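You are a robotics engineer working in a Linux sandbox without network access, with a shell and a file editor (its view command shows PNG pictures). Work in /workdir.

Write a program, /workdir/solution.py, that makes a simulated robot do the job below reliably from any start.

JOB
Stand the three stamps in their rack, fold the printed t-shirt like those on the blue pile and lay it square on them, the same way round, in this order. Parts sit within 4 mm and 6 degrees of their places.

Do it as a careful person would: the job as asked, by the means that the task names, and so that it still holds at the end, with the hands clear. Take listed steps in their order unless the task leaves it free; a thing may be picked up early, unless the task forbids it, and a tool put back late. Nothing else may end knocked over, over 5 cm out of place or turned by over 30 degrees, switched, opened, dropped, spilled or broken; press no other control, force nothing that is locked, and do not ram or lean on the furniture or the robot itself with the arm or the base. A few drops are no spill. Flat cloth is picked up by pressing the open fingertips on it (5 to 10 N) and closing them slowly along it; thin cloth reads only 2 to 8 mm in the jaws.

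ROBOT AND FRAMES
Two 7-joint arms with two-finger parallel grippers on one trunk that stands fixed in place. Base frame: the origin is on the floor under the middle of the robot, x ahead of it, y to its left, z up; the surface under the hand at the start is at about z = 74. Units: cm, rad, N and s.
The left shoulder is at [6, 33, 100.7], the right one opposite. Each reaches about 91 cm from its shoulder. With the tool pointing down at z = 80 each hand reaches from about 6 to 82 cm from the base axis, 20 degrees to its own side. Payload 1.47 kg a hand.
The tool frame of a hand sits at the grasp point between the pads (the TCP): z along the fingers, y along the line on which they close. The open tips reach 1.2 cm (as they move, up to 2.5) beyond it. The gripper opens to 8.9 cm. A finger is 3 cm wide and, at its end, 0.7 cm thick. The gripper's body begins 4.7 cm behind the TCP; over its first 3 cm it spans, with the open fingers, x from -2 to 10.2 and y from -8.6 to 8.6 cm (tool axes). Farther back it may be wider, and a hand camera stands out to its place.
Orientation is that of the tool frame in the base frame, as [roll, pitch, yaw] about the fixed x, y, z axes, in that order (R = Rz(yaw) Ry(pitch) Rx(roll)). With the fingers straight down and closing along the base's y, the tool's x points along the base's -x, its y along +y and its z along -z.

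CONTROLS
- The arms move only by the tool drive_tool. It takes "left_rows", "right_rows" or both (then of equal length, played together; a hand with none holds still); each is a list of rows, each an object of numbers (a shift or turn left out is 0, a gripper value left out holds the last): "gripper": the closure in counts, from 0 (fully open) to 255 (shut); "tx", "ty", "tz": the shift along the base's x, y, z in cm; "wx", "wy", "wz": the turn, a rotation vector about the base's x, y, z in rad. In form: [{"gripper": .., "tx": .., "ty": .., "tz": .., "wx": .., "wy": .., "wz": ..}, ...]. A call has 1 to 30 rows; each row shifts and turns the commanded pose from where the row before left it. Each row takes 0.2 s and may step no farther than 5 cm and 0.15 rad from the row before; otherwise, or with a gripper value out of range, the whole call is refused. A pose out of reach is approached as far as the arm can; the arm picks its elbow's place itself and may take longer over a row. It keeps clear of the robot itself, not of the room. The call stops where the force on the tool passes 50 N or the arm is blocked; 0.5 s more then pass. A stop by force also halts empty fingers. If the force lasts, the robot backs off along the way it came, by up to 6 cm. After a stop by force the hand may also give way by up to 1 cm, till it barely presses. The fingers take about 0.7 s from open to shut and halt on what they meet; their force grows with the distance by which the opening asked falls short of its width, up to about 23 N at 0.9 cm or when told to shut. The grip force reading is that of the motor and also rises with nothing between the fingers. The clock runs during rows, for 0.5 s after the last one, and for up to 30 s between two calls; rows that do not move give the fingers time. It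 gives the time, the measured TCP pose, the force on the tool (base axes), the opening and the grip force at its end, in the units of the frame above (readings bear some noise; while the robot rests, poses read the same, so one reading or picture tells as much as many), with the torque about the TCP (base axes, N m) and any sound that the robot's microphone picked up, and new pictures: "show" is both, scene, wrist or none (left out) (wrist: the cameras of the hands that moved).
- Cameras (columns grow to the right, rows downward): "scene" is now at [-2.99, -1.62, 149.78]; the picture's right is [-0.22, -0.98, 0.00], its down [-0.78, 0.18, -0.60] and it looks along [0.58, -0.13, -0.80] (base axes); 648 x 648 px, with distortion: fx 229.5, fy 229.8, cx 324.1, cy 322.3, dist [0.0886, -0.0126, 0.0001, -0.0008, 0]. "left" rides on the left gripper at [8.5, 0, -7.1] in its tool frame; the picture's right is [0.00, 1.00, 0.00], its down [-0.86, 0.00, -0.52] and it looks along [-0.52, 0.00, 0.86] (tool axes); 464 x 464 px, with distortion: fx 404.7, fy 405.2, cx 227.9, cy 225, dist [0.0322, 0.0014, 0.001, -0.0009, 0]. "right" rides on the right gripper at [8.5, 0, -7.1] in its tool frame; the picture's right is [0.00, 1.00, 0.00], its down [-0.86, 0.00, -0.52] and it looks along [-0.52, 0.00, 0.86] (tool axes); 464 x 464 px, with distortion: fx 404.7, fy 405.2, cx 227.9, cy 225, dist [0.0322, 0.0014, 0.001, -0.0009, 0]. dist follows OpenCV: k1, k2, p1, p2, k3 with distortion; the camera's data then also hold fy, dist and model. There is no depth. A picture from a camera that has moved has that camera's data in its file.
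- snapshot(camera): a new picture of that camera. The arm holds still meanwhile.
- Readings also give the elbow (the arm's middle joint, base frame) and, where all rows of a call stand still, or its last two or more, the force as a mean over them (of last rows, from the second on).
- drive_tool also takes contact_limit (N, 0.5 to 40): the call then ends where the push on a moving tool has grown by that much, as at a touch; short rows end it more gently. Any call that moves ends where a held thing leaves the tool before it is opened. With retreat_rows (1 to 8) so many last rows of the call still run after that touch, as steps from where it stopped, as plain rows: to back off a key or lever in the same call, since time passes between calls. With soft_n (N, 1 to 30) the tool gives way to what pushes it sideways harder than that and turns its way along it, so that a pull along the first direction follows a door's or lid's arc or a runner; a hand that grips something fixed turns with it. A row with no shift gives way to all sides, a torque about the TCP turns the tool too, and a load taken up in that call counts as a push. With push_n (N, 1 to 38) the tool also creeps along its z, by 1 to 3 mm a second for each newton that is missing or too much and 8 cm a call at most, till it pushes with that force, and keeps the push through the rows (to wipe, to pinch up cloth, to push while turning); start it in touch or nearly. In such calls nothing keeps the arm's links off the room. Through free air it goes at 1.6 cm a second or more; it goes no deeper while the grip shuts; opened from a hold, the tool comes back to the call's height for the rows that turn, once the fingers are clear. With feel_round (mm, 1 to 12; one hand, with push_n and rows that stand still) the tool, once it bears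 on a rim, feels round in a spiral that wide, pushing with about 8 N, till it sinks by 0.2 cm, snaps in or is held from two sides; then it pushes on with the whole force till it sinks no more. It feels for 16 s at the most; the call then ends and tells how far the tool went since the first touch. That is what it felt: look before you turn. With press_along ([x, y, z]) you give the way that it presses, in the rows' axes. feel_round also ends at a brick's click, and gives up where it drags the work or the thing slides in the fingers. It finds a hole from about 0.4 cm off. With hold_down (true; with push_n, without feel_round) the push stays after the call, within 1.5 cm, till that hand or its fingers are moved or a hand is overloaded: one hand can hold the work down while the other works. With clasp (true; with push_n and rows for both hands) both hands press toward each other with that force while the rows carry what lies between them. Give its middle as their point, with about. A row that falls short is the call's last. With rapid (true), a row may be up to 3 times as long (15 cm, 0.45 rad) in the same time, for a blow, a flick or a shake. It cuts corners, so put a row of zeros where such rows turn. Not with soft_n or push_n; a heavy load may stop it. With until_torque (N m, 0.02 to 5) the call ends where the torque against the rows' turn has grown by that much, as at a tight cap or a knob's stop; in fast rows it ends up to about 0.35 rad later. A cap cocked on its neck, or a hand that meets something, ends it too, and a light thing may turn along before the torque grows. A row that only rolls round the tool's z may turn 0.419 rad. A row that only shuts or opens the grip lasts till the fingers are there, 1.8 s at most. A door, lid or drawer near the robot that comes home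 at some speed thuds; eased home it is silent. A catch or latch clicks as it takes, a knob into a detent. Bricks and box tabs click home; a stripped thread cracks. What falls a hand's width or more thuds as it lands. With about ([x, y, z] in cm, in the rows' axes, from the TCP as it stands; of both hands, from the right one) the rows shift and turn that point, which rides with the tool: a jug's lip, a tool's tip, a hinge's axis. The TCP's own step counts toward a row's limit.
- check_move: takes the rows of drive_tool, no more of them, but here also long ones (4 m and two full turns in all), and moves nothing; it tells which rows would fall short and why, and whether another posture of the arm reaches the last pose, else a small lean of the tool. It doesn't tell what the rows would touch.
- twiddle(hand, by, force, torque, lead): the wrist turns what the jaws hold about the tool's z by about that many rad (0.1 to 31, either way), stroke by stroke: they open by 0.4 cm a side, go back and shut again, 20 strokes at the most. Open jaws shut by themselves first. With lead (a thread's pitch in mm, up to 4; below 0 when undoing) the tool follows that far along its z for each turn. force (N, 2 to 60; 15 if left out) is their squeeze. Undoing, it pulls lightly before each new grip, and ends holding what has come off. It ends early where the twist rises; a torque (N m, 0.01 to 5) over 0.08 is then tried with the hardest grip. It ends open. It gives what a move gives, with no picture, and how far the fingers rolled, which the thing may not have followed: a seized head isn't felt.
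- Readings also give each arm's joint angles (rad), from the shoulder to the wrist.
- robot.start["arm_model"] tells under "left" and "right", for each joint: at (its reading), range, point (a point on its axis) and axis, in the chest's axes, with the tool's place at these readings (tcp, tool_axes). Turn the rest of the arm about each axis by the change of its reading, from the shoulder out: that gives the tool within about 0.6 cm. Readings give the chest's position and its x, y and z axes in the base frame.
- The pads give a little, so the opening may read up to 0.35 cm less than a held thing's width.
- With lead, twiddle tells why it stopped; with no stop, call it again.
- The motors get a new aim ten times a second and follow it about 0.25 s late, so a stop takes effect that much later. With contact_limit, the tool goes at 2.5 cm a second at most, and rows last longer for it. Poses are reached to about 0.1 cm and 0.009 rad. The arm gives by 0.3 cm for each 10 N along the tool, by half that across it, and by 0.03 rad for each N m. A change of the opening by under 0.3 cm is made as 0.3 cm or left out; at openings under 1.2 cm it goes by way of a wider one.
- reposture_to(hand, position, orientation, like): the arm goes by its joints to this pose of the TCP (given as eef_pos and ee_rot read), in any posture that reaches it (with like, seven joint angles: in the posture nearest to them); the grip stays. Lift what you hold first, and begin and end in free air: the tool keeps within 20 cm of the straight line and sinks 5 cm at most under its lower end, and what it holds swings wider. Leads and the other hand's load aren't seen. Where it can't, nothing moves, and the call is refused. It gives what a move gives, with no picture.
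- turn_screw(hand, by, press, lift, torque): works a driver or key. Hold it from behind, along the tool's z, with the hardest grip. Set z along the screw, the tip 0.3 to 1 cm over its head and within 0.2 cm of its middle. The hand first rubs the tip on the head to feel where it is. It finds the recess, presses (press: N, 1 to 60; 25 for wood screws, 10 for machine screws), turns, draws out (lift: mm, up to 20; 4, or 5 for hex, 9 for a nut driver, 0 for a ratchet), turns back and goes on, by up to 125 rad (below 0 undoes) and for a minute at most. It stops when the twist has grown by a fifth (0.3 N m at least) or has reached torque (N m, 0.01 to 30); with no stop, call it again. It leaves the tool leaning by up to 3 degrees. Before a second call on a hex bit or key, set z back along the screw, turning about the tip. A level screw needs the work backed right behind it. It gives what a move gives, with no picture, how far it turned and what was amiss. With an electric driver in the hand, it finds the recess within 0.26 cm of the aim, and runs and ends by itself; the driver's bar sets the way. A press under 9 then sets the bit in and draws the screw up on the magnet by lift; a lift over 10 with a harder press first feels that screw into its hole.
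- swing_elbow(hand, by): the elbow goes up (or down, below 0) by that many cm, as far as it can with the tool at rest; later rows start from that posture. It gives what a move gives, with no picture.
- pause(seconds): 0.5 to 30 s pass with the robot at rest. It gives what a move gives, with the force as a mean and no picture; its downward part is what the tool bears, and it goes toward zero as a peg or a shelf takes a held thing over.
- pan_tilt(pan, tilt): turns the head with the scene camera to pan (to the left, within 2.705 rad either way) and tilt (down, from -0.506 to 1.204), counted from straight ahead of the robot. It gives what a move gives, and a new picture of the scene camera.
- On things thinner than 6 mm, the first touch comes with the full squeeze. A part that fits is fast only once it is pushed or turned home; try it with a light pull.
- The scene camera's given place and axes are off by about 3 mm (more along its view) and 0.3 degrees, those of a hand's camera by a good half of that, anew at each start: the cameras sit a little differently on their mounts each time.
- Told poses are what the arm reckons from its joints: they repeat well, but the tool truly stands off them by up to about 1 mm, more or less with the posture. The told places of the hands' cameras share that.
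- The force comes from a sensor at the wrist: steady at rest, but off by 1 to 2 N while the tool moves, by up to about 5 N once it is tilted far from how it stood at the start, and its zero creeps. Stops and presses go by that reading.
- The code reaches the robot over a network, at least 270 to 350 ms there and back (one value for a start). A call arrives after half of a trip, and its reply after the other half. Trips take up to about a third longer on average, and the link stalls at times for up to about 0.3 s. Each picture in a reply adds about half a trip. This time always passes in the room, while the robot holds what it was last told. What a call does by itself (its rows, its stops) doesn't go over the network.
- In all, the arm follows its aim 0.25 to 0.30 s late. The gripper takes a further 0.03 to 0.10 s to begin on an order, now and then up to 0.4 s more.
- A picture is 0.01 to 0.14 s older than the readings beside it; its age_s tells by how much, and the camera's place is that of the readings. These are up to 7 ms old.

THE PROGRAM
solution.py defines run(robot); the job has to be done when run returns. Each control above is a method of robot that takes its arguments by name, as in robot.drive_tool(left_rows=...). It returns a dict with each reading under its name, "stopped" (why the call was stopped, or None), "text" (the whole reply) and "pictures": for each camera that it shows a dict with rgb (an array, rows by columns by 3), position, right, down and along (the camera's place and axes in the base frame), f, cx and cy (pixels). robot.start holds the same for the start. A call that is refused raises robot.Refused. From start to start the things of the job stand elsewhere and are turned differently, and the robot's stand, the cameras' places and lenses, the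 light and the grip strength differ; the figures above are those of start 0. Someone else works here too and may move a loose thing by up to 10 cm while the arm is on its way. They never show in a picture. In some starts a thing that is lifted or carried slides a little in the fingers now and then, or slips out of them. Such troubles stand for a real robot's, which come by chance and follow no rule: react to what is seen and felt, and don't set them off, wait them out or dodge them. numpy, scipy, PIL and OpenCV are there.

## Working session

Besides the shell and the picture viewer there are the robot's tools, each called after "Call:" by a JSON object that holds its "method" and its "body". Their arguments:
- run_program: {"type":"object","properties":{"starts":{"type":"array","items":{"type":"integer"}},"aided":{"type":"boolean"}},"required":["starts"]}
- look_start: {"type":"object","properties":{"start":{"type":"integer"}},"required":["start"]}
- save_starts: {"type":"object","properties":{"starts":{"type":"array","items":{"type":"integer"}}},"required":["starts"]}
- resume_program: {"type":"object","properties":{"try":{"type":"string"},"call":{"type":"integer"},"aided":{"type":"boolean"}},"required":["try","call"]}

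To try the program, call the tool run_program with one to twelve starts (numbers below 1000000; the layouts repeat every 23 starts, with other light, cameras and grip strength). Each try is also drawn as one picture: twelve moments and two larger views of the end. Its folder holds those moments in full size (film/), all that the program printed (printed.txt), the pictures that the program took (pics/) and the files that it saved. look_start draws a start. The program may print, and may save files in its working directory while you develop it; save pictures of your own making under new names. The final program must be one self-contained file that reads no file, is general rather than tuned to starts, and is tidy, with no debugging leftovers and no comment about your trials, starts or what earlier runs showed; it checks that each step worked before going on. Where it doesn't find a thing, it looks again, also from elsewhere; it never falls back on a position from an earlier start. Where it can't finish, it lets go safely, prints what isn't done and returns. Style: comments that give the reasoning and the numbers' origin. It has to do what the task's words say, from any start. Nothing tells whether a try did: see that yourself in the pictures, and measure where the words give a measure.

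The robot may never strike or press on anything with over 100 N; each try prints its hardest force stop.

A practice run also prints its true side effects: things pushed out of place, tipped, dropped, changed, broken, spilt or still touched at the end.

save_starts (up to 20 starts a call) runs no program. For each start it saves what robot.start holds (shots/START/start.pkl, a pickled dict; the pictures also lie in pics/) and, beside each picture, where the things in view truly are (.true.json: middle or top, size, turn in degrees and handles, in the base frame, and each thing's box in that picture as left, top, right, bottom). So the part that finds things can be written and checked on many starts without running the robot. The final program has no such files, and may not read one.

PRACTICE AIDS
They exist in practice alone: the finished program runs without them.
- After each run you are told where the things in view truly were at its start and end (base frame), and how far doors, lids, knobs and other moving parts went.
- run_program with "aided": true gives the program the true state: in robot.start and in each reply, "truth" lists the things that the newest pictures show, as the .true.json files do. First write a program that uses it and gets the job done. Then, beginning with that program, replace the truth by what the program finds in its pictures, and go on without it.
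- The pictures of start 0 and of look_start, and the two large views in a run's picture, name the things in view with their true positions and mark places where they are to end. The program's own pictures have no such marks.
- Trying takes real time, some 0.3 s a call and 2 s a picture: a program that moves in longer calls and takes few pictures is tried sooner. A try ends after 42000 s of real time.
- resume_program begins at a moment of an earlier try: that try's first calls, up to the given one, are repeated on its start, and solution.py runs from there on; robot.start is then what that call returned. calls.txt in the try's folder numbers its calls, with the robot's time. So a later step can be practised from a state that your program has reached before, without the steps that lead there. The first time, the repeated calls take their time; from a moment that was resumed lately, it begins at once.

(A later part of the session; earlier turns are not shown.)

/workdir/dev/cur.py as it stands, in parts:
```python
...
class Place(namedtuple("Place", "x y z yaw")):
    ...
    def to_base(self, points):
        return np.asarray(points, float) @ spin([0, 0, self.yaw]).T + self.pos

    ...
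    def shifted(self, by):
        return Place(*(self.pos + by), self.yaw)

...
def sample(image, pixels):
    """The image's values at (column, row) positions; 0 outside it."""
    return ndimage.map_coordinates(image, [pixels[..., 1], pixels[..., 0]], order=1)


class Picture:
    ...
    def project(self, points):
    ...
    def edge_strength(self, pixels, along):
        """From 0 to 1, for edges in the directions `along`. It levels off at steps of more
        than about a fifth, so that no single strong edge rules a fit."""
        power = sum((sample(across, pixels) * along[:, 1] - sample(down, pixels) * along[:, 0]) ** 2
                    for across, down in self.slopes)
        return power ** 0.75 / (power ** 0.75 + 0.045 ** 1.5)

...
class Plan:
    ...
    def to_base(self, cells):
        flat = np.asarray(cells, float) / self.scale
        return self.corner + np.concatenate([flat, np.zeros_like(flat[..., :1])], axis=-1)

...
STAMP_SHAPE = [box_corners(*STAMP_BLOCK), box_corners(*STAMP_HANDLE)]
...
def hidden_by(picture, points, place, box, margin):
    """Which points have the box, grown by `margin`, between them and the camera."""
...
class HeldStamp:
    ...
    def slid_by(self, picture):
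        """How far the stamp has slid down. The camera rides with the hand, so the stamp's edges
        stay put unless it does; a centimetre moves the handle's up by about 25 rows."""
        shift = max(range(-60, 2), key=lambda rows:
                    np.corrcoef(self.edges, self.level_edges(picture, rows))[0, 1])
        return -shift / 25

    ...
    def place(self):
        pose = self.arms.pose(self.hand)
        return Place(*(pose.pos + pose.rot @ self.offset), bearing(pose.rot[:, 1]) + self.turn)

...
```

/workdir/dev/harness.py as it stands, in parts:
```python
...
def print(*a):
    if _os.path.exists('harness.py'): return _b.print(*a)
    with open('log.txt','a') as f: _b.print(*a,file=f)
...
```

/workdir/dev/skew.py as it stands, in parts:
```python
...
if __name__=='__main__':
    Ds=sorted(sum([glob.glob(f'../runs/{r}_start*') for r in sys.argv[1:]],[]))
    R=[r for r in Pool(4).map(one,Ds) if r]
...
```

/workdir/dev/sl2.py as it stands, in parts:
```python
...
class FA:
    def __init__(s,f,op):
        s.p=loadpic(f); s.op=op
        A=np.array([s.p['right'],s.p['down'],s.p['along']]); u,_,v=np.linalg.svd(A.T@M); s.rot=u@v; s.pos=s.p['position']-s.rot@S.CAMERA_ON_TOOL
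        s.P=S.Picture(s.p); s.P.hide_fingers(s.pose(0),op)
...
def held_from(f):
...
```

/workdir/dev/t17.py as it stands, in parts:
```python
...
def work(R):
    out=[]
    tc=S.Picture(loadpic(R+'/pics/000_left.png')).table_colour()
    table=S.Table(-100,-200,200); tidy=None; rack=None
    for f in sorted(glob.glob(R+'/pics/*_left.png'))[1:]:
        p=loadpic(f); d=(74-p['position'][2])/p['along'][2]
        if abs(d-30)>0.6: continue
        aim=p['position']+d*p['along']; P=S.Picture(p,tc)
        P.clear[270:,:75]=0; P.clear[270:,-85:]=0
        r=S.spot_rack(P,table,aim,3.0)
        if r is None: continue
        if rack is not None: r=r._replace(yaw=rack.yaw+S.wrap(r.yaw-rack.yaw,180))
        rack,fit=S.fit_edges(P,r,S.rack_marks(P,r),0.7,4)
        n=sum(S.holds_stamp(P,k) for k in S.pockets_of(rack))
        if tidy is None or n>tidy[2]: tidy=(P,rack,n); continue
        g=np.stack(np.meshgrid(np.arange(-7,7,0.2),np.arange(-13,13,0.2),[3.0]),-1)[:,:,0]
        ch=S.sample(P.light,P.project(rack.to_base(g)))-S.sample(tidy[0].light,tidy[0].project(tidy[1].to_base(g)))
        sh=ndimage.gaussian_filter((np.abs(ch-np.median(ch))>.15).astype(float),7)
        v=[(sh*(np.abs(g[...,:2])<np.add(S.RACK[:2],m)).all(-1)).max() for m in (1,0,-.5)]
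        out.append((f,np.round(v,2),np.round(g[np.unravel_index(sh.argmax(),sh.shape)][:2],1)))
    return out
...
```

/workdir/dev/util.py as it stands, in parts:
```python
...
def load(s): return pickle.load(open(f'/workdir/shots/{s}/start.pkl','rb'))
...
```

```bash
cd /workdir/dev && cat > sl4.py <<'E'
from sl2 import *
from multiprocessing import Pool
def surface(P,st):
    pts=[]
    for hx,hy,lo,hi in (S.STAMP_BLOCK,S.STAMP_HANDLE):
        g=np.mgrid[-hx:hx:41j,-hy:hy:41j,lo:hi:41j].transpose(1,2,3,0)
        pts+= [g[[0,-1]].reshape(-1,3),g[:,[0,-1]].reshape(-1,3),g[:,:,-1].reshape(-1,3)]
    pts=np.concatenate(pts); b=st.to_base(pts)
    ok=~S.hidden_by(P,b,st,S.STAMP_BLOCK,-.02)&~S.hidden_by(P,b,st,S.STAMP_HANDLE,-.02)&(S.sample(S.ndimage.binary_erosion(P.clear,iterations=4)*1.,P.project(b))>.99)
    return pts[ok]
def e(P,pl,pts): return P.edge_strength(P.project(pl.to_base(pts)),np.array([[1.,0]]))
def one(D):
    fs=sorted(glob.glob(D+'/pics/*_left.png'))[1:]; ps=[np.array(json.load(open(f[:-3]+'json'))['position']) for f in fs]; out=[]
    for i in range(1,len(fs)-2):
        if np.linalg.norm(ps[i]-ps[i-1])<.3 and ps[i][2]<90 and abs(ps[i+1][2]-ps[i][2]-7.6)<.5:
            H,fit0,op=held_from(fs[i]); A=H.arms; st=H.place(); pts=surface(A.P,st); e0=e(A.P,st,pts)
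            for j in (1,2):
                if j==2 and ps[i+2][2]-ps[i][2]>3: continue
                B=FA(fs[i+j],op); H.arms=B; pl=H.place()
                zs=np.arange(-.1,2.4,.05); c=np.array([np.corrcoef(e0,e(B.P,pl.shifted((0,0,-z)),pts))[0,1] for z in zs]); k=c.argmax()
                out.append((fs[i],fs[i+j],j,H.slid_by(B.P),zs[k],c[k],pl.z-75))
    return out
Ds=sorted(sum([glob.glob(f'../runs/{r}_start*') for r in sys.argv[1:]],[]))
R=sum(Pool(2).map(one,Ds),[]); pickle.dump(R,open('sl4.pkl','wb'))
for j in (1,2):
    q=np.array([r[3:] for r in R if r[2]==j and abs(r[3])<.15]); print(j,len(q),'dz',np.percentile(q[:,1],[0,2,50,98,100]),'c',np.round(np.percentile(q[:,2],[0,2,10,50,100]),2))
for r in R:
    if abs(r[3])>.1 or abs(r[4])>.1 or r[5]<.55: print(r[1][8:],r[2],'old %.2f new %.2f c %.2f z %.2f'%r[3:])
E
time python sl4.py 041 052 053 054 057 058 066 067
```

```text
1 311 dz [-0.1  -0.1   0.    0.76  2.35] c [-0.03  0.06  0.21  0.76  0.94]
2 251 dz [-0.1  -0.1   0.    2.25  2.35] c [-0.01  0.04  0.1   0.17  0.68]
041_start123/pics/021_left.png 2 old 0.00 new 0.00 c 0.21 z 0.00
041_start123/pics/040_left.png 2 old 0.00 new 1.80 c 0.14 z 0.00
041_start123/pics/059_left.png 2 old 0.28 new 2.35 c 0.21 z 0.22
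041_start124/pics/021_left.png 2 old 0.00 new 2.10 c 0.13 z 0.05
041_start124/pics/040_left.png 2 old 0.00 new 1.30 c 0.11 z -0.01
041_start124/pics/059_left.png 2 old 0.00 new 0.00 c 0.18 z -0.02
041_start125/pics/018_left.png 1 old -0.04 new 0.60 c 0.09 z 6.63
041_start125/pics/052_left.png 2 old 0.00 new 2.10 c 0.24 z 0.01
041_start125/pics/070_left.png 2 old 0.00 new 2.10 c 0.15 z 0.02
041_start125/pics/087_left.png 2 old -0.04 new 2.00 c 0.17 z 0.01
041_start126/pics/058_left.png 2 old 0.00 new 2.00 c 0.22 z 0.03
041_start126/pics/076_left.png 2 old 0.00 new 0.40 c 0.56 z 0.03
041_start127/pics/021_left.png 2 old 0.00 new 0.00 c 0.07 z 0.00
041_start127/pics/039_left.png 1 old 2.24 new 2.15 c 0.51 z 6.54
041_start127/pics/060_left.png 1 old 0.00 new 0.00 c 0.45 z 6.54
041_start127/pics/062_left.png 2 old -0.04 new 2.10 c 0.20 z 0.03
041_start127/pics/078_left.png 1 old 0.00 new 0.00 c 0.46 z 6.57
041_start127/pics/080_left.png 2 old 0.00 new 2.15 c 0.15 z 0.02
041_start128/pics/019_left.png 1 old 0.64 new 0.70 c 0.77 z 6.66
041_start128/pics/056_left.png 2 old 0.00 new 0.00 c 0.03 z -0.02
041_start128/pics/074_left.png 2 old 0.00 new 2.05 c 0.14 z 0.03
041_start128/pics/091_left.png 2 old 0.00 new 1.90 c 0.12 z -0.00
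041_start129/pics/021_left.png 2 old 0.00 new -0.05 c 0.17 z 0.00
041_start129/pics/040_left.png 2 old 0.00 new 1.30 c 0.25 z -0.01
041_start129/pics/059_left.png 2 old 0.00 new 0.00 c 0.25 z 0.01
041_start130/pics/021_left.png 2 old 0.00 new 1.25 c 0.10 z 0.04
041_start130/pics/040_left.png 2 old 0.00 new 1.20 c 0.09 z 0.01
041_start130/pics/072_left.png 2 old 0.00 new 1.20 c 0.18 z 0.01
041_start131/pics/021_left.png 2 old 0.00 new 2.35 c -0.01 z -0.04
041_start131/pics/040_left.png 2 old 0.04 new 2.10 c 0.14 z -0.06
041_start131/pics/058_left.png 2 old 0.00 new 0.00 c 0.53 z 0.96
041_start132/pics/021_left.png 2 old 0.00 new 0.00 c 0.45 z -0.00
041_start132/pics/040_left.png 2 old 0.00 new 0.00 c 0.23 z 0.00
041_start132/pics/059_left.png 2 old 0.00 new 0.00 c 0.29 z -0.01
041_start133/pics/021_left.png 2 old 0.00 new 0.05 c 0.12 z 0.05
041_start133/pics/040_left.png 2 old 0.00 new 1.95 c 0.14 z 0.02
041_start133/pics/059_left.png 2 old 0.00 new 1.60 c 0.22 z 0.04
041_start134/pics/021_left.png 2 old 0.00 new 0.00 c 0.18 z -0.02
041_start134/pics/040_left.png 2 old 0.00 new -0.05 c 0.17 z -0.00
041_start134/pics/059_left.png 2 old 0.00 new 0.00 c 0.13 z -0.04
052_start0/pics/021_left.png 1 old 0.12 new 2.35 c 0.06 z 6.59
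052_start0/pics/040_left.png 2 old 0.00 new 0.00 c 0.11 z -0.00
052_start0/pics/060_left.png 1 old 0.00 new 2.25 c 0.06 z 6.56
052_start0/pics/091_left.png 2 old 0.00 new 0.00 c 0.18 z 0.00
052_start1/pics/021_left.png 1 old -0.04 new -0.10 c 0.27 z 6.54
052_start1/pics/039_left.png 2 old 0.00 new 2.25 c 0.29 z -0.02
052_start1/pics/058_left.png 1 old 0.28 new -0.10 c 0.17 z 6.54
052_start1/pics/075_left.png 2 old 0.00 new 2.10 c 0.33 z 0.01
052_start1/pics/093_left.png 1 old 0.20 new 1.35 c 0.24 z 6.63
052_start1/pics/121_left.png 2 old 0.00 new -0.05 c 0.29 z 0.02
052_start10/pics/021_left.png 1 old -0.04 new -0.10 c 0.24 z 6.49
052_start10/pics/053_left.png 2 old 0.00 new 0.00 c 0.31 z 0.02
052_start10/pics/072_left.png 1 old -0.04 new -0.10 c 0.15 z 6.66
052_start10/pics/102_left.png 2 old 0.00 new 1.85 c 0.24 z 0.01
052_start10/pics/137_left.png 1 old 0.48 new -0.10 c 0.06 z 6.48
052_start10/pics/165_left.png 2 old 0.00 new 2.00 c 0.20 z 0.03
052_start125/pics/020_left.png 1 old -0.04 new -0.10 c 0.22 z 6.52
052_start125/pics/038_left.png 2 old 0.00 new 2.15 c 0.18 z -0.00
052_start125/pics/057_left.png 1 old 0.00 new -0.05 c 0.28 z 6.62
052_start125/pics/088_left.png 2 old 0.00 new 0.00 c 0.20 z 0.01
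052_start125/pics/161_left.png 2 old 0.00 new 2.10 c 0.18 z 0.00
052_start2/pics/021_left.png 1 old 2.28 new -0.10 c 0.17 z 6.56
052_start2/pics/068_left.png 2 old 0.00 new 0.00 c 0.27 z 0.02
052_start2/pics/086_left.png 1 old 0.20 new 0.20 c 0.14 z 6.56
052_start2/pics/116_left.png 2 old 0.00 new 0.00 c 0.15 z 0.00
052_start2/pics/132_left.png 1 old 0.24 new 0.35 c 0.14 z 6.55
052_start2/pics/160_left.png 2 old 0.00 new -0.05 c 0.18 z 0.00
052_start3/pics/021_left.png 1 old -0.04 new 0.00 c 0.18 z 6.63
052_start3/pics/040_left.png 2 old 0.00 new 0.00 c 0.20 z -0.02
052_start3/pics/059_left.png 1 old 0.52 new 2.15 c 0.07 z 6.71
052_start3/pics/076_left.png 2 old 0.00 new -0.05 c 0.41 z 0.05
052_start4/pics/021_left.png 1 old 0.16 new 0.15 c 0.20 z 6.52
052_start4/pics/054_left.png 2 old 0.00 new 0.00 c 0.11 z 0.02
052_start4/pics/074_left.png 1 old 0.24 new 2.35 c 0.08 z 6.56
052_start4/pics/104_left.png 2 old 0.00 new 0.00 c 0.19 z 0.00
052_start4/pics/120_left.png 1 old 0.08 new 1.50 c 0.27 z 6.60
052_start4/pics/149_left.png 2 old 0.00 new 0.00 c 0.20 z -0.01
052_start5/pics/021_left.png 1 old -0.04 new -0.10 c 0.11 z 6.58
052_start5/pics/052_left.png 1 old 0.28 new 0.25 c 0.73 z 6.58
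052_start5/pics/074_left.png 1 old 0.04 new 0.15 c 0.11 z 6.64
052_start5/pics/104_left.png 2 old 0.00 new 0.00 c 0.16 z 0.01
052_start5/pics/138_left.png 1 old -0.04 new -0.10 c 0.08 z 6.45
052_start5/pics/153_left.png 2 old 0.00 new 2.10 c 0.16 z 0.01
052_start5/pics/169_left.png 2 old 0.00 new 2.25 c 0.15 z -0.00
052_start6/pics/021_left.png 1 old 0.00 new 0.00 c 0.22 z 6.67
052_start6/pics/047_left.png 2 old 0.00 new 0.00 c 0.13 z 0.01
052_start6/pics/066_left.png 1 old 0.44 new -0.10 c 0.18 z 6.50
052_start6/pics/111_left.png 1 old 0.08 new 0.05 c 0.23 z 6.61
052_start6/pics/140_left.png 2 old 0.00 new 2.20 c 0.27 z 0.02
052_start7/pics/021_left.png 1 old -0.04 new 0.45 c 0.13 z 6.53
052_start7/pics/054_left.png 2 old 0.00 new 0.00 c 0.13 z -0.01
052_start7/pics/073_left.png 1 old -0.04 new -0.10 c 0.26 z 6.57
052_start7/pics/120_left.png 2 old 0.00 new 1.10 c 0.09 z -0.02
052_start7/pics/136_left.png 1 old -0.04 new -0.05 c 0.15 z 6.67
052_start7/pics/164_left.png 2 old 0.00 new 0.00 c 0.23 z 0.02
052_start8/pics/021_left.png 1 old 0.36 new 0.45 c 0.15 z 6.66
052_start8/pics/039_left.png 2 old 0.00 new 2.15 c 0.20 z 0.02
052_start8/pics/058_left.png 1 old -0.04 new -0.05 c 0.13 z 6.71
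052_start8/pics/090_left.png 2 old 0.00 new 1.35 c 0.21 z -0.01
052_start8/pics/125_left.png 1 old -0.04 new -0.05 c 0.22 z 6.71
052_start8/pics/147_left.png 2 old 0.00 new 2.20 c 0.16 z 0.01
052_start9/pics/021_left.png 1 old 0.16 new 0.15 c 0.41 z 6.62
052_start9/pics/054_left.png 2 old 0.44 new 1.40 c 0.20 z 0.46
052_start9/pics/091_left.png 1 old 0.08 new -0.05 c 0.20 z 6.57
052_start9/pics/131_left.png 1 old 0.68 new 0.55 c 0.78 z 6.52
052_start9/pics/150_left.png 1 old 0.64 new 0.55 c 0.10 z 6.56
052_start9/pics/214_left.png 2 old 0.00 new 1.50 c 0.17 z -0.00
052_start9/pics/244_left.png 2 old 0.00 new 1.90 c 0.17 z -0.02
053_start0/pics/021_left.png 1 old 0.08 new 2.35 c 0.06 z 6.68
053_start0/pics/054_left.png 2 old 0.00 new 0.00 c 0.09 z -0.00
053_start0/pics/072_left.png 1 old 0.08 new 0.05 c 0.18 z 6.52
053_start0/pics/121_left.png 2 old 0.00 new 2.25 c 0.20 z 0.01
053_start0/pics/156_left.png 1 old -0.04 new 2.30 c 0.06 z 6.62
053_start0/pics/189_left.png 2 old 0.00 new 0.00 c 0.16 z 0.01
053_start11/pics/021_left.png 1 old -0.04 new -0.10 c 0.14 z 6.66
053_start11/pics/061_left.png 1 old 1.40 new 1.05 c -0.05 z 6.58
053_start11/pics/091_left.png 2 old 0.00 new 2.15 c 0.13 z 0.04
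053_start11/pics/129_left.png 1 old 0.64 new -0.10 c 0.15 z 6.61
053_start11/pics/157_left.png 2 old 0.00 new 0.00 c 0.23 z -0.02
053_start12/pics/021_left.png 1 old -0.04 new -0.10 c 0.12 z 6.70
053_start12/pics/055_left.png 2 old 0.00 new 2.00 c 0.12 z 0.00
053_start12/pics/073_left.png 1 old -0.04 new 2.30 c 0.12 z 6.61
053_start12/pics/103_left.png 2 old 0.00 new 1.50 c 0.12 z 0.02
053_start12/pics/119_left.png 1 old 2.40 new -0.10 c 0.13 z 6.54
053_start12/pics/148_left.png 2 old 0.00 new 2.15 c 0.14 z 0.07
053_start13/pics/021_left.png 1 old 0.44 new -0.05 c 0.04 z 6.57
053_start13/pics/039_left.png 2 old 0.00 new 0.00 c 0.26 z 0.01
053_start13/pics/059_left.png 1 old -0.04 new -0.10 c 0.49 z 6.65
053_start13/pics/128_left.png 2 old 0.00 new 1.95 c 0.22 z -0.02
053_start13/pics/182_left.png 1 old -0.04 new -0.10 c 0.12 z 6.57
053_start13/pics/208_left.png 2 old 0.00 new 2.05 c 0.32 z 0.01
053_start14/pics/021_left.png 1 old 1.48 new -0.10 c 0.13 z 6.41
053_start14/pics/040_left.png 2 old 0.40 new 0.30 c 0.11 z 0.41
053_start14/pics/059_left.png 1 old 2.40 new 0.20 c 0.18 z 6.52
053_start14/pics/088_left.png 1 old 0.68 new 0.60 c 0.69 z 6.43
053_start14/pics/109_left.png 1 old 1.52 new -0.10 c 0.16 z 6.51
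053_start14/pics/138_left.png 2 old 0.00 new 1.85 c 0.14 z 0.00
053_start14/pics/169_left.png 1 old 0.00 new 0.00 c 0.54 z 6.51
053_start14/pics/171_left.png 2 old 0.32 new -0.10 c 0.15 z 0.54
053_start3/pics/021_left.png 1 old -0.04 new -0.05 c 0.21 z 6.65
053_start3/pics/039_left.png 2 old 0.00 new -0.05 c 0.15 z 0.01
053_start3/pics/058_left.png 1 old 0.48 new 1.60 c 0.18 z 6.54
053_start3/pics/088_left.png 2 old 0.00 new 1.20 c 0.14 z -0.07
053_start3/pics/105_left.png 1 old 1.60 new 2.20 c -0.01 z 6.58
053_start3/pics/140_left.png 2 old 0.00 new 0.00 c 0.15 z -0.03
053_start6/pics/021_left.png 1 old 0.04 new 0.05 c 0.11 z 6.53
053_start6/pics/038_left.png 1 old -0.04 new 0.20 c 0.19 z 6.64
053_start6/pics/092_left.png 2 old 0.00 new -0.05 c 0.07 z 0.02
053_start6/pics/109_left.png 1 old 0.04 new -0.10 c 0.23 z 6.58
053_start6/pics/138_left.png 2 old 0.04 new 1.75 c 0.18 z -0.02
053_start6/pics/218_left.png 2 old 0.00 new 1.70 c 0.21 z 0.02
053_start9/pics/021_left.png 1 old 0.92 new -0.05 c 0.24 z 6.62
053_start9/pics/074_left.png 2 old 0.00 new 0.00 c 0.12 z 0.01
053_start9/pics/090_left.png 1 old 0.64 new 0.65 c 0.18 z 6.59
053_start9/pics/135_left.png 2 old 0.00 new 0.00 c 0.03 z -0.01
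053_start9/pics/170_left.png 1 old 0.20 new 0.15 c 0.17 z 6.64
053_start9/pics/197_left.png 2 old 0.00 new 1.90 c 0.17 z 0.01
054_start15/pics/021_left.png 1 old 0.40 new 2.35 c 0.02 z 6.64
054_start15/pics/039_left.png 2 old -0.04 new 0.00 c 0.07 z 0.00
054_start15/pics/058_left.png 1 old 0.28 new 1.55 c 0.18 z 6.52
054_start15/pics/089_left.png 2 old -0.04 new 0.00 c 0.23 z -0.01
054_start15/pics/105_left.png 1 old 0.20 new 0.30 c 0.26 z 6.54
054_start15/pics/134_left.png 2 old 0.00 new 0.00 c 0.16 z 0.01
054_start16/pics/020_left.png 1 old -0.04 new -0.10 c 0.20 z 6.65
054_start16/pics/053_left.png 2 old 0.00 new 0.00 c 0.15 z 0.05
054_start16/pics/072_left.png 1 old -0.04 new -0.10 c 0.23 z 6.60
054_start16/pics/088_left.png 2 old 0.00 new 2.20 c 0.21 z 0.06
054_start16/pics/124_left.png 1 old 1.56 new 0.60 c 0.01 z 6.60
054_start16/pics/174_left.png 2 old 0.00 new 0.00 c 0.19 z 0.04
054_start17/pics/020_left.png 1 old 0.64 new 0.55 c 0.21 z 6.46
054_start17/pics/053_left.png 2 old 0.00 new 0.05 c 0.15 z 0.05
054_start17/pics/071_left.png 1 old 0.64 new 1.40 c 0.25 z 6.51
054_start17/pics/102_left.png 2 old 0.00 new 0.00 c 0.36 z 0.01
054_start17/pics/135_left.png 1 old 0.80 new 0.65 c 0.21 z 6.58
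054_start17/pics/150_left.png 2 old 0.00 new 0.00 c 0.37 z -0.01
054_start18/pics/022_left.png 1 old 0.64 new -0.10 c 0.20 z 6.62
054_start18/pics/042_left.png 2 old 0.00 new -0.05 c 0.27 z 0.03
054_start18/pics/083_left.png 2 old 0.00 new 2.20 c 0.16 z 0.02
054_start18/pics/099_left.png 1 old 0.04 new -0.10 c 0.30 z 6.60
054_start18/pics/128_left.png 2 old 0.00 new 0.00 c 0.28 z 0.04
054_start19/pics/023_left.png 1 old 0.00 new 0.00 c 0.04 z 6.53
054_start19/pics/057_left.png 2 old 0.00 new 2.15 c 0.09 z -0.02
054_start19/pics/075_left.png 1 old 0.24 new 1.25 c 0.09 z 6.49
054_start19/pics/106_left.png 2 old 0.00 new 1.55 c 0.14 z -0.01
054_start19/pics/122_left.png 1 old 0.28 new 0.25 c 0.30 z 6.48
054_start19/pics/150_left.png 2 old 0.00 new 0.00 c 0.10 z 0.01
054_start20/pics/022_left.png 1 old 0.00 new -0.10 c 0.17 z 6.64
054_start20/pics/047_left.png 1 old 0.48 new 0.45 c 0.69 z 6.58
054_start20/pics/076_left.png 1 old -0.04 new -0.10 c 0.13 z 6.54
054_start21/pics/020_left.png 1 old -0.04 new 0.00 c 0.21 z 6.54
054_start21/pics/038_left.png 2 old 0.00 new 2.00 c 0.14 z 0.04
054_start21/pics/057_left.png 1 old -0.04 new -0.05 c 0.15 z 6.52
054_start21/pics/107_left.png 2 old 0.00 new 2.15 c 0.16 z 0.01
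054_start21/pics/143_left.png 1 old 1.68 new 2.30 c 0.01 z 6.59
054_start21/pics/175_left.png 2 old 0.00 new 2.15 c 0.16 z 0.01
054_start22/pics/022_left.png 1 old 0.04 new -0.05 c 0.26 z 6.77
054_start22/pics/061_left.png 2 old 0.00 new 2.15 c 0.09 z -0.01
054_start22/pics/081_left.png 1 old -0.04 new -0.10 c 0.20 z 6.53
054_start22/pics/110_left.png 2 old 0.00 new 0.00 c 0.11 z 0.02
054_start22/pics/144_left.png 1 old -0.04 new 0.80 c 0.23 z 6.50
054_start22/pics/191_left.png 2 old 0.00 new 1.95 c 0.16 z 0.01
057_start135/pics/022_left.png 2 old 0.04 new 2.25 c 0.37 z -0.00
057_start135/pics/042_left.png 2 old 0.00 new 2.00 c 0.11 z 0.00
057_start135/pics/062_left.png 2 old 0.00 new 0.00 c 0.14 z -0.01
057_start136/pics/021_left.png 2 old 0.00 new 0.00 c 0.23 z 0.02
057_start136/pics/040_left.png 2 old 0.00 new 2.15 c 0.31 z -0.00
057_start136/pics/059_left.png 2 old 0.00 new 0.00 c 0.26 z -0.00
057_start137/pics/018_left.png 1 old 2.24 new 2.20 c 0.57 z 6.67
057_start137/pics/041_left.png 2 old -0.04 new 2.05 c 0.10 z -0.02
057_start137/pics/060_left.png 2 old 0.00 new 1.45 c 0.13 z 0.01
057_start137/pics/078_left.png 2 old 0.00 new 0.00 c 0.21 z 0.02
057_start138/pics/035_left.png 2 old 0.00 new -0.05 c 0.14 z 0.02
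057_start138/pics/054_left.png 2 old 0.00 new 0.00 c 0.09 z -0.02
057_start138/pics/072_left.png 2 old 0.00 new 0.00 c 0.17 z 0.03
057_start139/pics/018_left.png 1 old -0.04 new 0.05 c 0.36 z 6.60
057_start139/pics/037_left.png 2 old 0.00 new 2.15 c 0.34 z 0.00
057_start139/pics/072_left.png 2 old 0.00 new 0.00 c 0.18 z -0.02
057_start139/pics/108_left.png 1 old 0.64 new 0.65 c 0.83 z 6.53
057_start139/pics/127_left.png 2 old 0.00 new 2.15 c 0.33 z 0.01
057_start140/pics/021_left.png 2 old 0.00 new -0.10 c 0.33 z 0.05
057_start140/pics/041_left.png 2 old 0.00 new 0.00 c 0.22 z 0.00
057_start140/pics/061_left.png 2 old 0.00 new 0.00 c 0.28 z 0.01
057_start141/pics/021_left.png 2 old -0.04 new 0.00 c 0.16 z -0.02
057_start141/pics/041_left.png 2 old 0.00 new 1.40 c 0.12 z 0.02
057_start141/pics/060_left.png 2 old 0.00 new 0.00 c 0.28 z -0.00
057_start142/pics/021_left.png 2 old 0.00 new 0.00 c 0.37 z 0.04
057_start142/pics/040_left.png 2 old 0.00 new 0.00 c 0.18 z -0.01
057_start142/pics/059_left.png 2 old 0.00 new 0.00 c 0.24 z 0.01
057_start143/pics/020_left.png 2 old 0.00 new 0.00 c 0.22 z -0.02
057_start143/pics/039_left.png 2 old 0.00 new 1.00 c 0.25 z -0.01
057_start143/pics/058_left.png 2 old 0.00 new -0.05 c 0.34 z 0.01
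057_start144/pics/020_left.png 2 old 0.00 new 0.00 c 0.15 z 0.06
057_start144/pics/039_left.png 2 old 0.00 new -0.05 c 0.17 z 0.02
057_start144/pics/058_left.png 2 old 0.00 new 1.95 c 0.18 z -0.01
057_start148/pics/021_left.png 2 old 0.00 new 0.00 c 0.14 z -0.02
057_start148/pics/040_left.png 2 old 0.00 new 2.25 c 0.17 z -0.00
057_start148/pics/058_left.png 2 old 0.00 new 2.30 c 0.24 z 0.01
057_start149/pics/021_left.png 2 old 0.00 new 0.00 c 0.50 z 0.01
057_start149/pics/057_left.png 2 old 0.04 new 2.20 c 0.10 z -0.01
057_start149/pics/075_left.png 2 old 0.00 new -0.10 c 0.46 z 0.01
058_start145/pics/021_left.png 2 old 0.00 new 2.10 c 0.13 z -0.02
058_start145/pics/041_left.png 2 old 0.00 new 0.90 c 0.06 z 0.06
058_start145/pics/060_left.png 2 old 0.00 new 0.00 c 0.19 z 0.00
058_start146/pics/019_left.png 1 old 0.24 new 0.30 c 0.78 z 6.64
058_start146/pics/042_left.png 2 old 0.00 new 1.95 c 0.11 z -0.01
058_start146/pics/059_left.png 1 old 0.52 new 2.35 c 0.24 z 6.44
058_start146/pics/077_left.png 2 old 0.12 new -0.05 c 0.45 z 0.49
058_start146/pics/099_left.png 1 old 0.44 new 0.35 c 0.71 z 6.49
058_start146/pics/118_left.png 2 old 0.00 new 1.90 c 0.29 z 0.01
058_start146/pics/145_left.png 2 old 0.00 new 1.65 c 0.22 z -0.02
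058_start147/pics/021_left.png 2 old 0.00 new 2.05 c 0.15 z -0.01
058_start147/pics/040_left.png 2 old 0.00 new 0.95 c 0.14 z -0.03
058_start147/pics/058_left.png 2 old 0.00 new 2.15 c 0.19 z -0.03
058_start150/pics/021_left.png 2 old 0.00 new 1.95 c 0.12 z 0.02
058_start150/pics/040_left.png 2 old 0.00 new 1.90 c 0.17 z -0.01
058_start150/pics/057_left.png 1 old 0.00 new 0.00 c 0.55 z 6.53
058_start150/pics/059_left.png 2 old 0.00 new 1.75 c 0.13 z -0.02
058_start151/pics/035_left.png 2 old 0.00 new 0.00 c 0.01 z 0.03
058_start151/pics/054_left.png 2 old 0.00 new 1.95 c 0.10 z -0.00
058_start151/pics/072_left.png 2 old 0.00 new 2.00 c 0.16 z 0.01
058_start152/pics/019_left.png 1 old 0.44 new 0.35 c 0.78 z 6.44
058_start152/pics/042_left.png 2 old 0.00 new -0.05 c 0.06 z 0.02
058_start152/pics/061_left.png 2 old 0.00 new 1.20 c 0.19 z -0.04
058_start152/pics/079_left.png 2 old -0.04 new -0.05 c 0.22 z -0.02
058_start153/pics/020_left.png 2 old 0.00 new 0.00 c 0.11 z 0.02
058_start153/pics/037_left.png 1 old 0.32 new 1.35 c 0.20 z 6.55
058_start153/pics/056_left.png 2 old 0.00 new -0.05 c 0.12 z -0.05
058_start153/pics/074_left.png 2 old 0.00 new -0.05 c 0.16 z 0.02
058_start154/pics/019_left.png 1 old 0.04 new 0.05 c -0.03 z 6.51
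058_start154/pics/038_left.png 2 old 0.00 new 0.05 c 0.12 z 0.01
058_start154/pics/057_left.png 2 old 0.32 new 0.20 c 0.16 z 0.28
058_start155/pics/021_left.png 2 old 0.00 new 0.00 c 0.19 z -0.02
058_start155/pics/040_left.png 2 old 0.00 new 0.00 c 0.22 z -0.01
058_start155/pics/059_left.png 2 old 0.00 new 0.00 c 0.24 z -0.00
058_start156/pics/021_left.png 2 old 0.00 new 0.00 c 0.12 z 0.01
058_start156/pics/040_left.png 2 old 0.00 new -0.05 c 0.20 z 0.02
058_start156/pics/059_left.png 2 old 0.00 new 2.00 c 0.31 z 0.02
058_start157/pics/021_left.png 2 old 0.00 new -0.05 c 0.08 z 0.00
058_start157/pics/040_left.png 2 old 0.00 new 0.00 c 0.13 z 0.03
058_start157/pics/059_left.png 2 old 0.00 new 0.00 c 0.11 z 0.00
058_start158/pics/022_left.png 2 old 0.04 new 2.20 c 0.37 z 0.02
058_start158/pics/042_left.png 2 old 0.00 new 1.90 c 0.14 z 0.00
058_start158/pics/060_left.png 2 old 0.00 new 0.00 c 0.06 z -0.02
066_start1005/pics/021_left.png 2 old 0.00 new 0.00 c 0.03 z 0.01
066_start1005/pics/040_left.png 2 old 0.04 new 1.90 c 0.08 z -0.01
066_start1005/pics/059_left.png 2 old 0.00 new 0.00 c 0.13 z 0.02
066_start1020/pics/021_left.png 2 old 0.00 new 0.00 c 0.17 z 0.02
066_start1020/pics/040_left.png 2 old 0.00 new 1.75 c 0.15 z -0.01
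066_start1020/pics/059_left.png 2 old 0.00 new 0.00 c 0.19 z 0.02
066_start1021/pics/021_left.png 2 old 0.00 new 1.95 c 0.06 z 0.04
066_start1021/pics/040_left.png 2 old 0.00 new 0.95 c 0.13 z 0.00
066_start1021/pics/057_left.png 1 old 0.48 new 0.35 c 0.65 z 6.54
066_start1021/pics/079_left.png 2 old 0.00 new 1.75 c 0.18 z -0.01
066_start1023/pics/021_left.png 2 old 0.00 new -0.10 c 0.49 z -0.02
066_start1023/pics/040_left.png 2 old 0.04 new 2.10 c 0.11 z 0.01
066_start1023/pics/059_left.png 2 old 0.04 new 0.00 c 0.44 z 0.00
066_start1027/pics/022_left.png 2 old 0.00 new 0.00 c 0.10 z 0.03
066_start1027/pics/041_left.png 2 old 0.00 new 1.25 c 0.08 z 0.04
066_start1027/pics/059_left.png 2 old 0.00 new 0.00 c 0.20 z -0.02
066_start1032/pics/022_left.png 2 old 0.00 new 2.20 c 0.37 z 0.01
066_start1032/pics/042_left.png 2 old 0.00 new 1.60 c 0.14 z 0.01
066_start1032/pics/062_left.png 2 old 0.00 new 0.00 c 0.24 z 0.04
066_start1037/pics/018_left.png 1 old 0.32 new 0.45 c 0.91 z 6.70
066_start1037/pics/040_left.png 1 old 0.24 new 0.25 c 0.91 z 6.59
066_start1037/pics/063_left.png 2 old 0.00 new -0.10 c 0.20 z 0.01
066_start1037/pics/081_left.png 2 old 0.00 new 0.00 c 0.14 z -0.03
066_start1037/pics/097_left.png 2 old 0.00 new 0.00 c 0.16 z -0.03
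066_start1038/pics/021_left.png 2 old 0.00 new 0.00 c 0.38 z 0.06
066_start1038/pics/040_left.png 2 old 0.00 new -0.05 c 0.34 z -0.00
066_start1038/pics/059_left.png 2 old 0.00 new 0.05 c 0.14 z 0.01
066_start1054/pics/021_left.png 2 old 0.00 new 0.00 c 0.20 z -0.01
066_start1054/pics/040_left.png 2 old 0.00 new 0.00 c 0.22 z -0.01
066_start1054/pics/059_left.png 2 old 0.00 new 0.00 c 0.19 z 0.01
066_start1070/pics/021_left.png 2 old 0.00 new 0.00 c 0.19 z -0.02
066_start1070/pics/040_left.png 2 old 0.00 new -0.10 c 0.23 z -0.03
066_start1070/pics/057_left.png 1 old 0.56 new -0.10 c 0.29 z 6.53
066_start1070/pics/074_left.png 1 old -0.04 new -0.10 c 0.14 z 6.53
066_start1070/pics/105_left.png 2 old 0.00 new 2.10 c 0.22 z -0.01
066_start1086/pics/071_left.png 2 old 0.00 new -0.05 c 0.07 z 0.00
066_start1086/pics/088_left.png 2 old 0.00 new 2.35 c 0.20 z 0.02
066_start1086/pics/123_left.png 2 old 0.00 new 1.15 c 0.14 z -0.05
066_start1089/pics/021_left.png 2 old 0.00 new 0.00 c 0.20 z 0.03
066_start1089/pics/038_left.png 1 old 0.44 new 0.45 c 0.84 z 6.59
066_start1089/pics/061_left.png 2 old 0.00 new 1.50 c 0.16 z 0.00
066_start1089/pics/077_left.png 1 old 1.00 new 1.25 c 0.67 z 6.65
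066_start1089/pics/128_left.png 2 old 0.00 new 1.90 c 0.21 z -0.02
067_start159/pics/020_left.png 2 old 0.00 new 0.00 c 0.20 z 0.04
067_start159/pics/039_left.png 2 old 0.00 new 2.20 c 0.23 z -0.01
067_start159/pics/057_left.png 2 old 0.00 new 0.00 c 0.22 z -0.03
067_start160/pics/021_left.png 2 old 0.00 new 2.05 c 0.19 z 0.01
067_start160/pics/040_left.png 2 old 0.00 new 2.05 c 0.14 z -0.00
067_start160/pics/059_left.png 2 old 0.00 new 1.10 c 0.17 z 0.01
067_start161/pics/021_left.png 2 old 0.00 new 0.00 c 0.18 z -0.01
067_start161/pics/041_left.png 2 old 0.00 new 0.00 c 0.12 z -0.01
067_start161/pics/060_left.png 2 old 0.00 new 0.00 c 0.18 z 0.01
067_start162/pics/021_left.png 2 old 0.00 new 2.05 c 0.09 z -0.03
067_start162/pics/038_left.png 1 old 0.36 new 0.35 c 0.76 z 6.62
067_start162/pics/061_left.png 2 old 0.44 new 2.35 c 0.19 z 0.35
067_start162/pics/077_left.png 1 old -0.04 new -0.10 c 0.02 z 6.65
067_start162/pics/112_left.png 1 old 0.60 new 0.45 c 0.78 z 6.51
067_start162/pics/130_left.png 1 old 0.56 new 0.45 c 0.76 z 6.64
067_start162/pics/147_left.png 1 old 0.64 new 0.50 c 0.76 z 6.53
067_start162/pics/167_left.png 2 old 0.00 new 2.05 c 0.23 z -0.04
067_start163/pics/021_left.png 2 old 0.00 new -0.10 c 0.15 z -0.05
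067_start163/pics/041_left.png 2 old 0.00 new 0.00 c 0.16 z 0.01
067_start163/pics/060_left.png 2 old 0.36 new 0.30 c 0.14 z 0.33
067_start164/pics/021_left.png 2 old 0.00 new 0.00 c 0.23 z 0.03
067_start164/pics/040_left.png 2 old 0.00 new 0.00 c 0.21 z 0.01
067_start164/pics/060_left.png 2 old 0.00 new 2.10 c 0.22 z 0.01
067_start165/pics/022_left.png 2 old 0.00 new -0.05 c 0.17 z -0.02
067_start165/pics/041_left.png 2 old 0.00 new -0.05 c 0.38 z 0.02
067_start165/pics/061_left.png 2 old 0.00 new 0.00 c 0.31 z 0.02
067_start166/pics/020_left.png 2 old 0.00 new -0.05 c 0.04 z 0.00
067_start166/pics/039_left.png 2 old 0.00 new 1.45 c 0.07 z 0.02
067_start166/pics/058_left.png 2 old 0.00 new 1.55 c 0.10 z 0.02
067_start167/pics/020_left.png 2 old 0.00 new 0.00 c 0.13 z -0.02
067_start167/pics/039_left.png 2 old 0.00 new 1.95 c 0.13 z 0.00
067_start167/pics/058_left.png 2 old 0.00 new -0.05 c 0.34 z 0.01
067_start168/pics/020_left.png 2 old 0.52 new 2.25 c 0.17 z 0.99
067_start168/pics/042_left.png 1 old 0.36 new 0.45 c 0.80 z 6.51
067_start168/pics/063_left.png 1 old 0.40 new -0.10 c 0.04 z 6.47
067_start168/pics/080_left.png 2 old 0.00 new 0.00 c 0.27 z -0.01
067_start168/pics/096_left.png 2 old 0.00 new 1.85 c 0.10 z -0.03
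067_start168/pics/113_left.png 2 old 0.00 new -0.05 c 0.24 z -0.01
067_start169/pics/020_left.png 2 old 0.00 new -0.10 c 0.22 z 0.02
067_start169/pics/039_left.png 2 old 0.00 new -0.05 c 0.16 z 0.01
067_start169/pics/058_left.png 2 old 0.00 new 1.90 c 0.22 z -0.01
067_start170/pics/021_left.png 2 old 0.00 new 0.00 c 0.16 z -0.02
067_start170/pics/040_left.png 2 old 0.00 new 0.95 c 0.19 z 0.00
067_start170/pics/059_left.png 2 old 0.00 new -0.05 c 0.29 z -0.02
real	1m4.632s
user	1m54.619s
sys	0m2.520s
```

```bash
cd /workdir/dev && cat > sl5.py <<'E'
from sl2 import *
from multiprocessing import Pool
R0=[r for r in pickle.load(open('sl4.pkl','rb')) if r[0][8:11] not in('052','053','054')]
def e(P,px): return P.edge_strength(px,np.array([[1.,0]]))
def one(r):
    H,fit0,op=held_from(r[0]); A=H.arms; st=H.place(); P=A.P
    low,high=S.STAMP_SHAPE[1][[0,-1]]
    g=np.stack(np.meshgrid(*np.linspace(low-.1,high+.1,41).T),-1).reshape(-1,3); b=st.to_base(g)
    pts=g[~S.hidden_by(P,b,st,S.STAMP_HANDLE,.09)&(S.sample(S.ndimage.binary_erosion(P.clear,iterations=4)*1.,P.project(b))>.99)]
    e0=e(P,P.project(st.to_base(pts)))
    B=FA(r[1],op); H.arms=B; pl=H.place(); zs=np.arange(0,2.4,.04)
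    intool=(st.to_base(pts)-A.pos)@A.rot; now=intool@B.rot.T+B.pos
    c=np.array([np.corrcoef(e0,e(B.P,B.P.project(now-(0,0,z))))[0,1] for z in zs]); k=c.argmax()
    return (*r,zs[k],c[k],c[np.abs(zs-zs[k])>.3].max(),np.degrees(np.arcsin(-B.rot[2,0])))
R=Pool(2).map(one,R0)
for j in (1,2):
    q=np.array([r[7:] for r in R if r[2]==j and abs(r[3])<.15]); print(j,len(q),'dz',np.percentile(q[:,0],[50,95,98,100]),'c',np.round(np.percentile(q[:,1],[0,2,10,50,100]),2),'margin',np.round(np.percentile(q[:,1]-q[:,2],[0,2,10,50]),2))
n=0
for r in R:
    if (abs(r[3])>.1 or r[7]>.1) and n<45: n+=1; print(r[1][17:-9].replace('/pics',''),r[2],'old %.2f full %.2f c %.2f z %.2f | new %.2f c %.2f o %.2f lean %.0f'%r[3:])
print(np.unique(np.round([r[-1] for r in R if r[2]==1]),return_counts=True))
E
time python sl5.py
```

```text
1 188 dz [0.   0.   0.   0.04] c [0.06 0.28 0.52 0.71 0.92] margin [0.01 0.15 0.4  0.61]
2 176 dz [0.   0.04 0.04 0.24] c [0.19 0.25 0.37 0.68 0.92] margin [0.03 0.12 0.19 0.49]
123/059 2 old 0.28 full 2.35 c 0.21 z 0.22 | new 0.24 c 0.63 o 0.23 lean -0
127/039 1 old 2.24 full 2.15 c 0.51 z 6.54 | new 1.96 c 0.57 o 0.21 lean 0
128/019 1 old 0.64 full 0.70 c 0.77 z 6.66 | new 0.64 c 0.63 o 0.24 lean -12
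137/018 1 old 2.24 full 2.20 c 0.57 z 6.67 | new 1.96 c 0.51 o 0.27 lean 0
139/108 1 old 0.64 full 0.65 c 0.83 z 6.53 | new 0.60 c 0.83 o 0.21 lean 0
149/075 2 old 0.00 full -0.10 c 0.46 z 0.01 | new 0.24 c 0.25 o 0.04 lean -22
146/019 1 old 0.24 full 0.30 c 0.78 z 6.64 | new 0.20 c 0.69 o 0.14 lean 0
146/059 1 old 0.52 full 2.35 c 0.24 z 6.44 | new 0.52 c 0.30 o 0.07 lean 0
146/077 2 old 0.12 full -0.05 c 0.45 z 0.49 | new 0.12 c 0.44 o 0.34 lean 1
146/099 1 old 0.44 full 0.35 c 0.71 z 6.49 | new 0.36 c 0.66 o 0.16 lean 0
152/019 1 old 0.44 full 0.35 c 0.78 z 6.44 | new 0.36 c 0.57 o 0.20 lean -0
153/037 1 old 0.32 full 1.35 c 0.20 z 6.55 | new 0.28 c 0.31 o 0.17 lean 0
154/057 2 old 0.32 full 0.20 c 0.16 z 0.28 | new 0.24 c 0.57 o 0.07 lean -0
1021/057 1 old 0.48 full 0.35 c 0.65 z 6.54 | new 0.36 c 0.45 o 0.01 lean -0
1037/018 1 old 0.32 full 0.45 c 0.91 z 6.70 | new 0.44 c 0.89 o 0.36 lean -12
1037/040 1 old 0.24 full 0.25 c 0.91 z 6.59 | new 0.24 c 0.91 o 0.27 lean -12
1070/057 1 old 0.56 full -0.10 c 0.29 z 6.53 | new 0.48 c 0.18 o 0.11 lean 0
1089/038 1 old 0.44 full 0.45 c 0.84 z 6.59 | new 0.48 c 0.80 o 0.13 lean -0
1089/077 1 old 1.00 full 1.25 c 0.67 z 6.65 | new 1.44 c 0.72 o 0.31 lean 0
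162/038 1 old 0.36 full 0.35 c 0.76 z 6.62 | new 0.36 c 0.72 o 0.11 lean 0
162/061 2 old 0.44 full 2.35 c 0.19 z 0.35 | new 0.36 c 0.52 o 0.21 lean -0
162/112 1 old 0.60 full 0.45 c 0.78 z 6.51 | new 0.48 c 0.69 o 0.06 lean -0
162/130 1 old 0.56 full 0.45 c 0.76 z 6.64 | new 0.48 c 0.67 o 0.10 lean 0
162/147 1 old 0.64 full 0.50 c 0.76 z 6.53 | new 0.52 c 0.72 o 0.11 lean 0
163/060 2 old 0.36 full 0.30 c 0.14 z 0.33 | new 0.28 c 0.73 o 0.03 lean -0
168/020 2 old 0.52 full 2.25 c 0.17 z 0.99 | new 0.68 c 0.49 o 0.25 lean -1
168/042 1 old 0.36 full 0.45 c 0.80 z 6.51 | new 0.48 c 0.62 o 0.12 lean -0
168/063 1 old 0.40 full -0.10 c 0.04 z 6.47 | new 0.28 c 0.06 o -0.02 lean 0
(array([-22., -12.,   0.,   1.]), array([  6,  23, 178,   2]))
real	0m52.992s
user	1m39.490s
sys	0m3.623s
```

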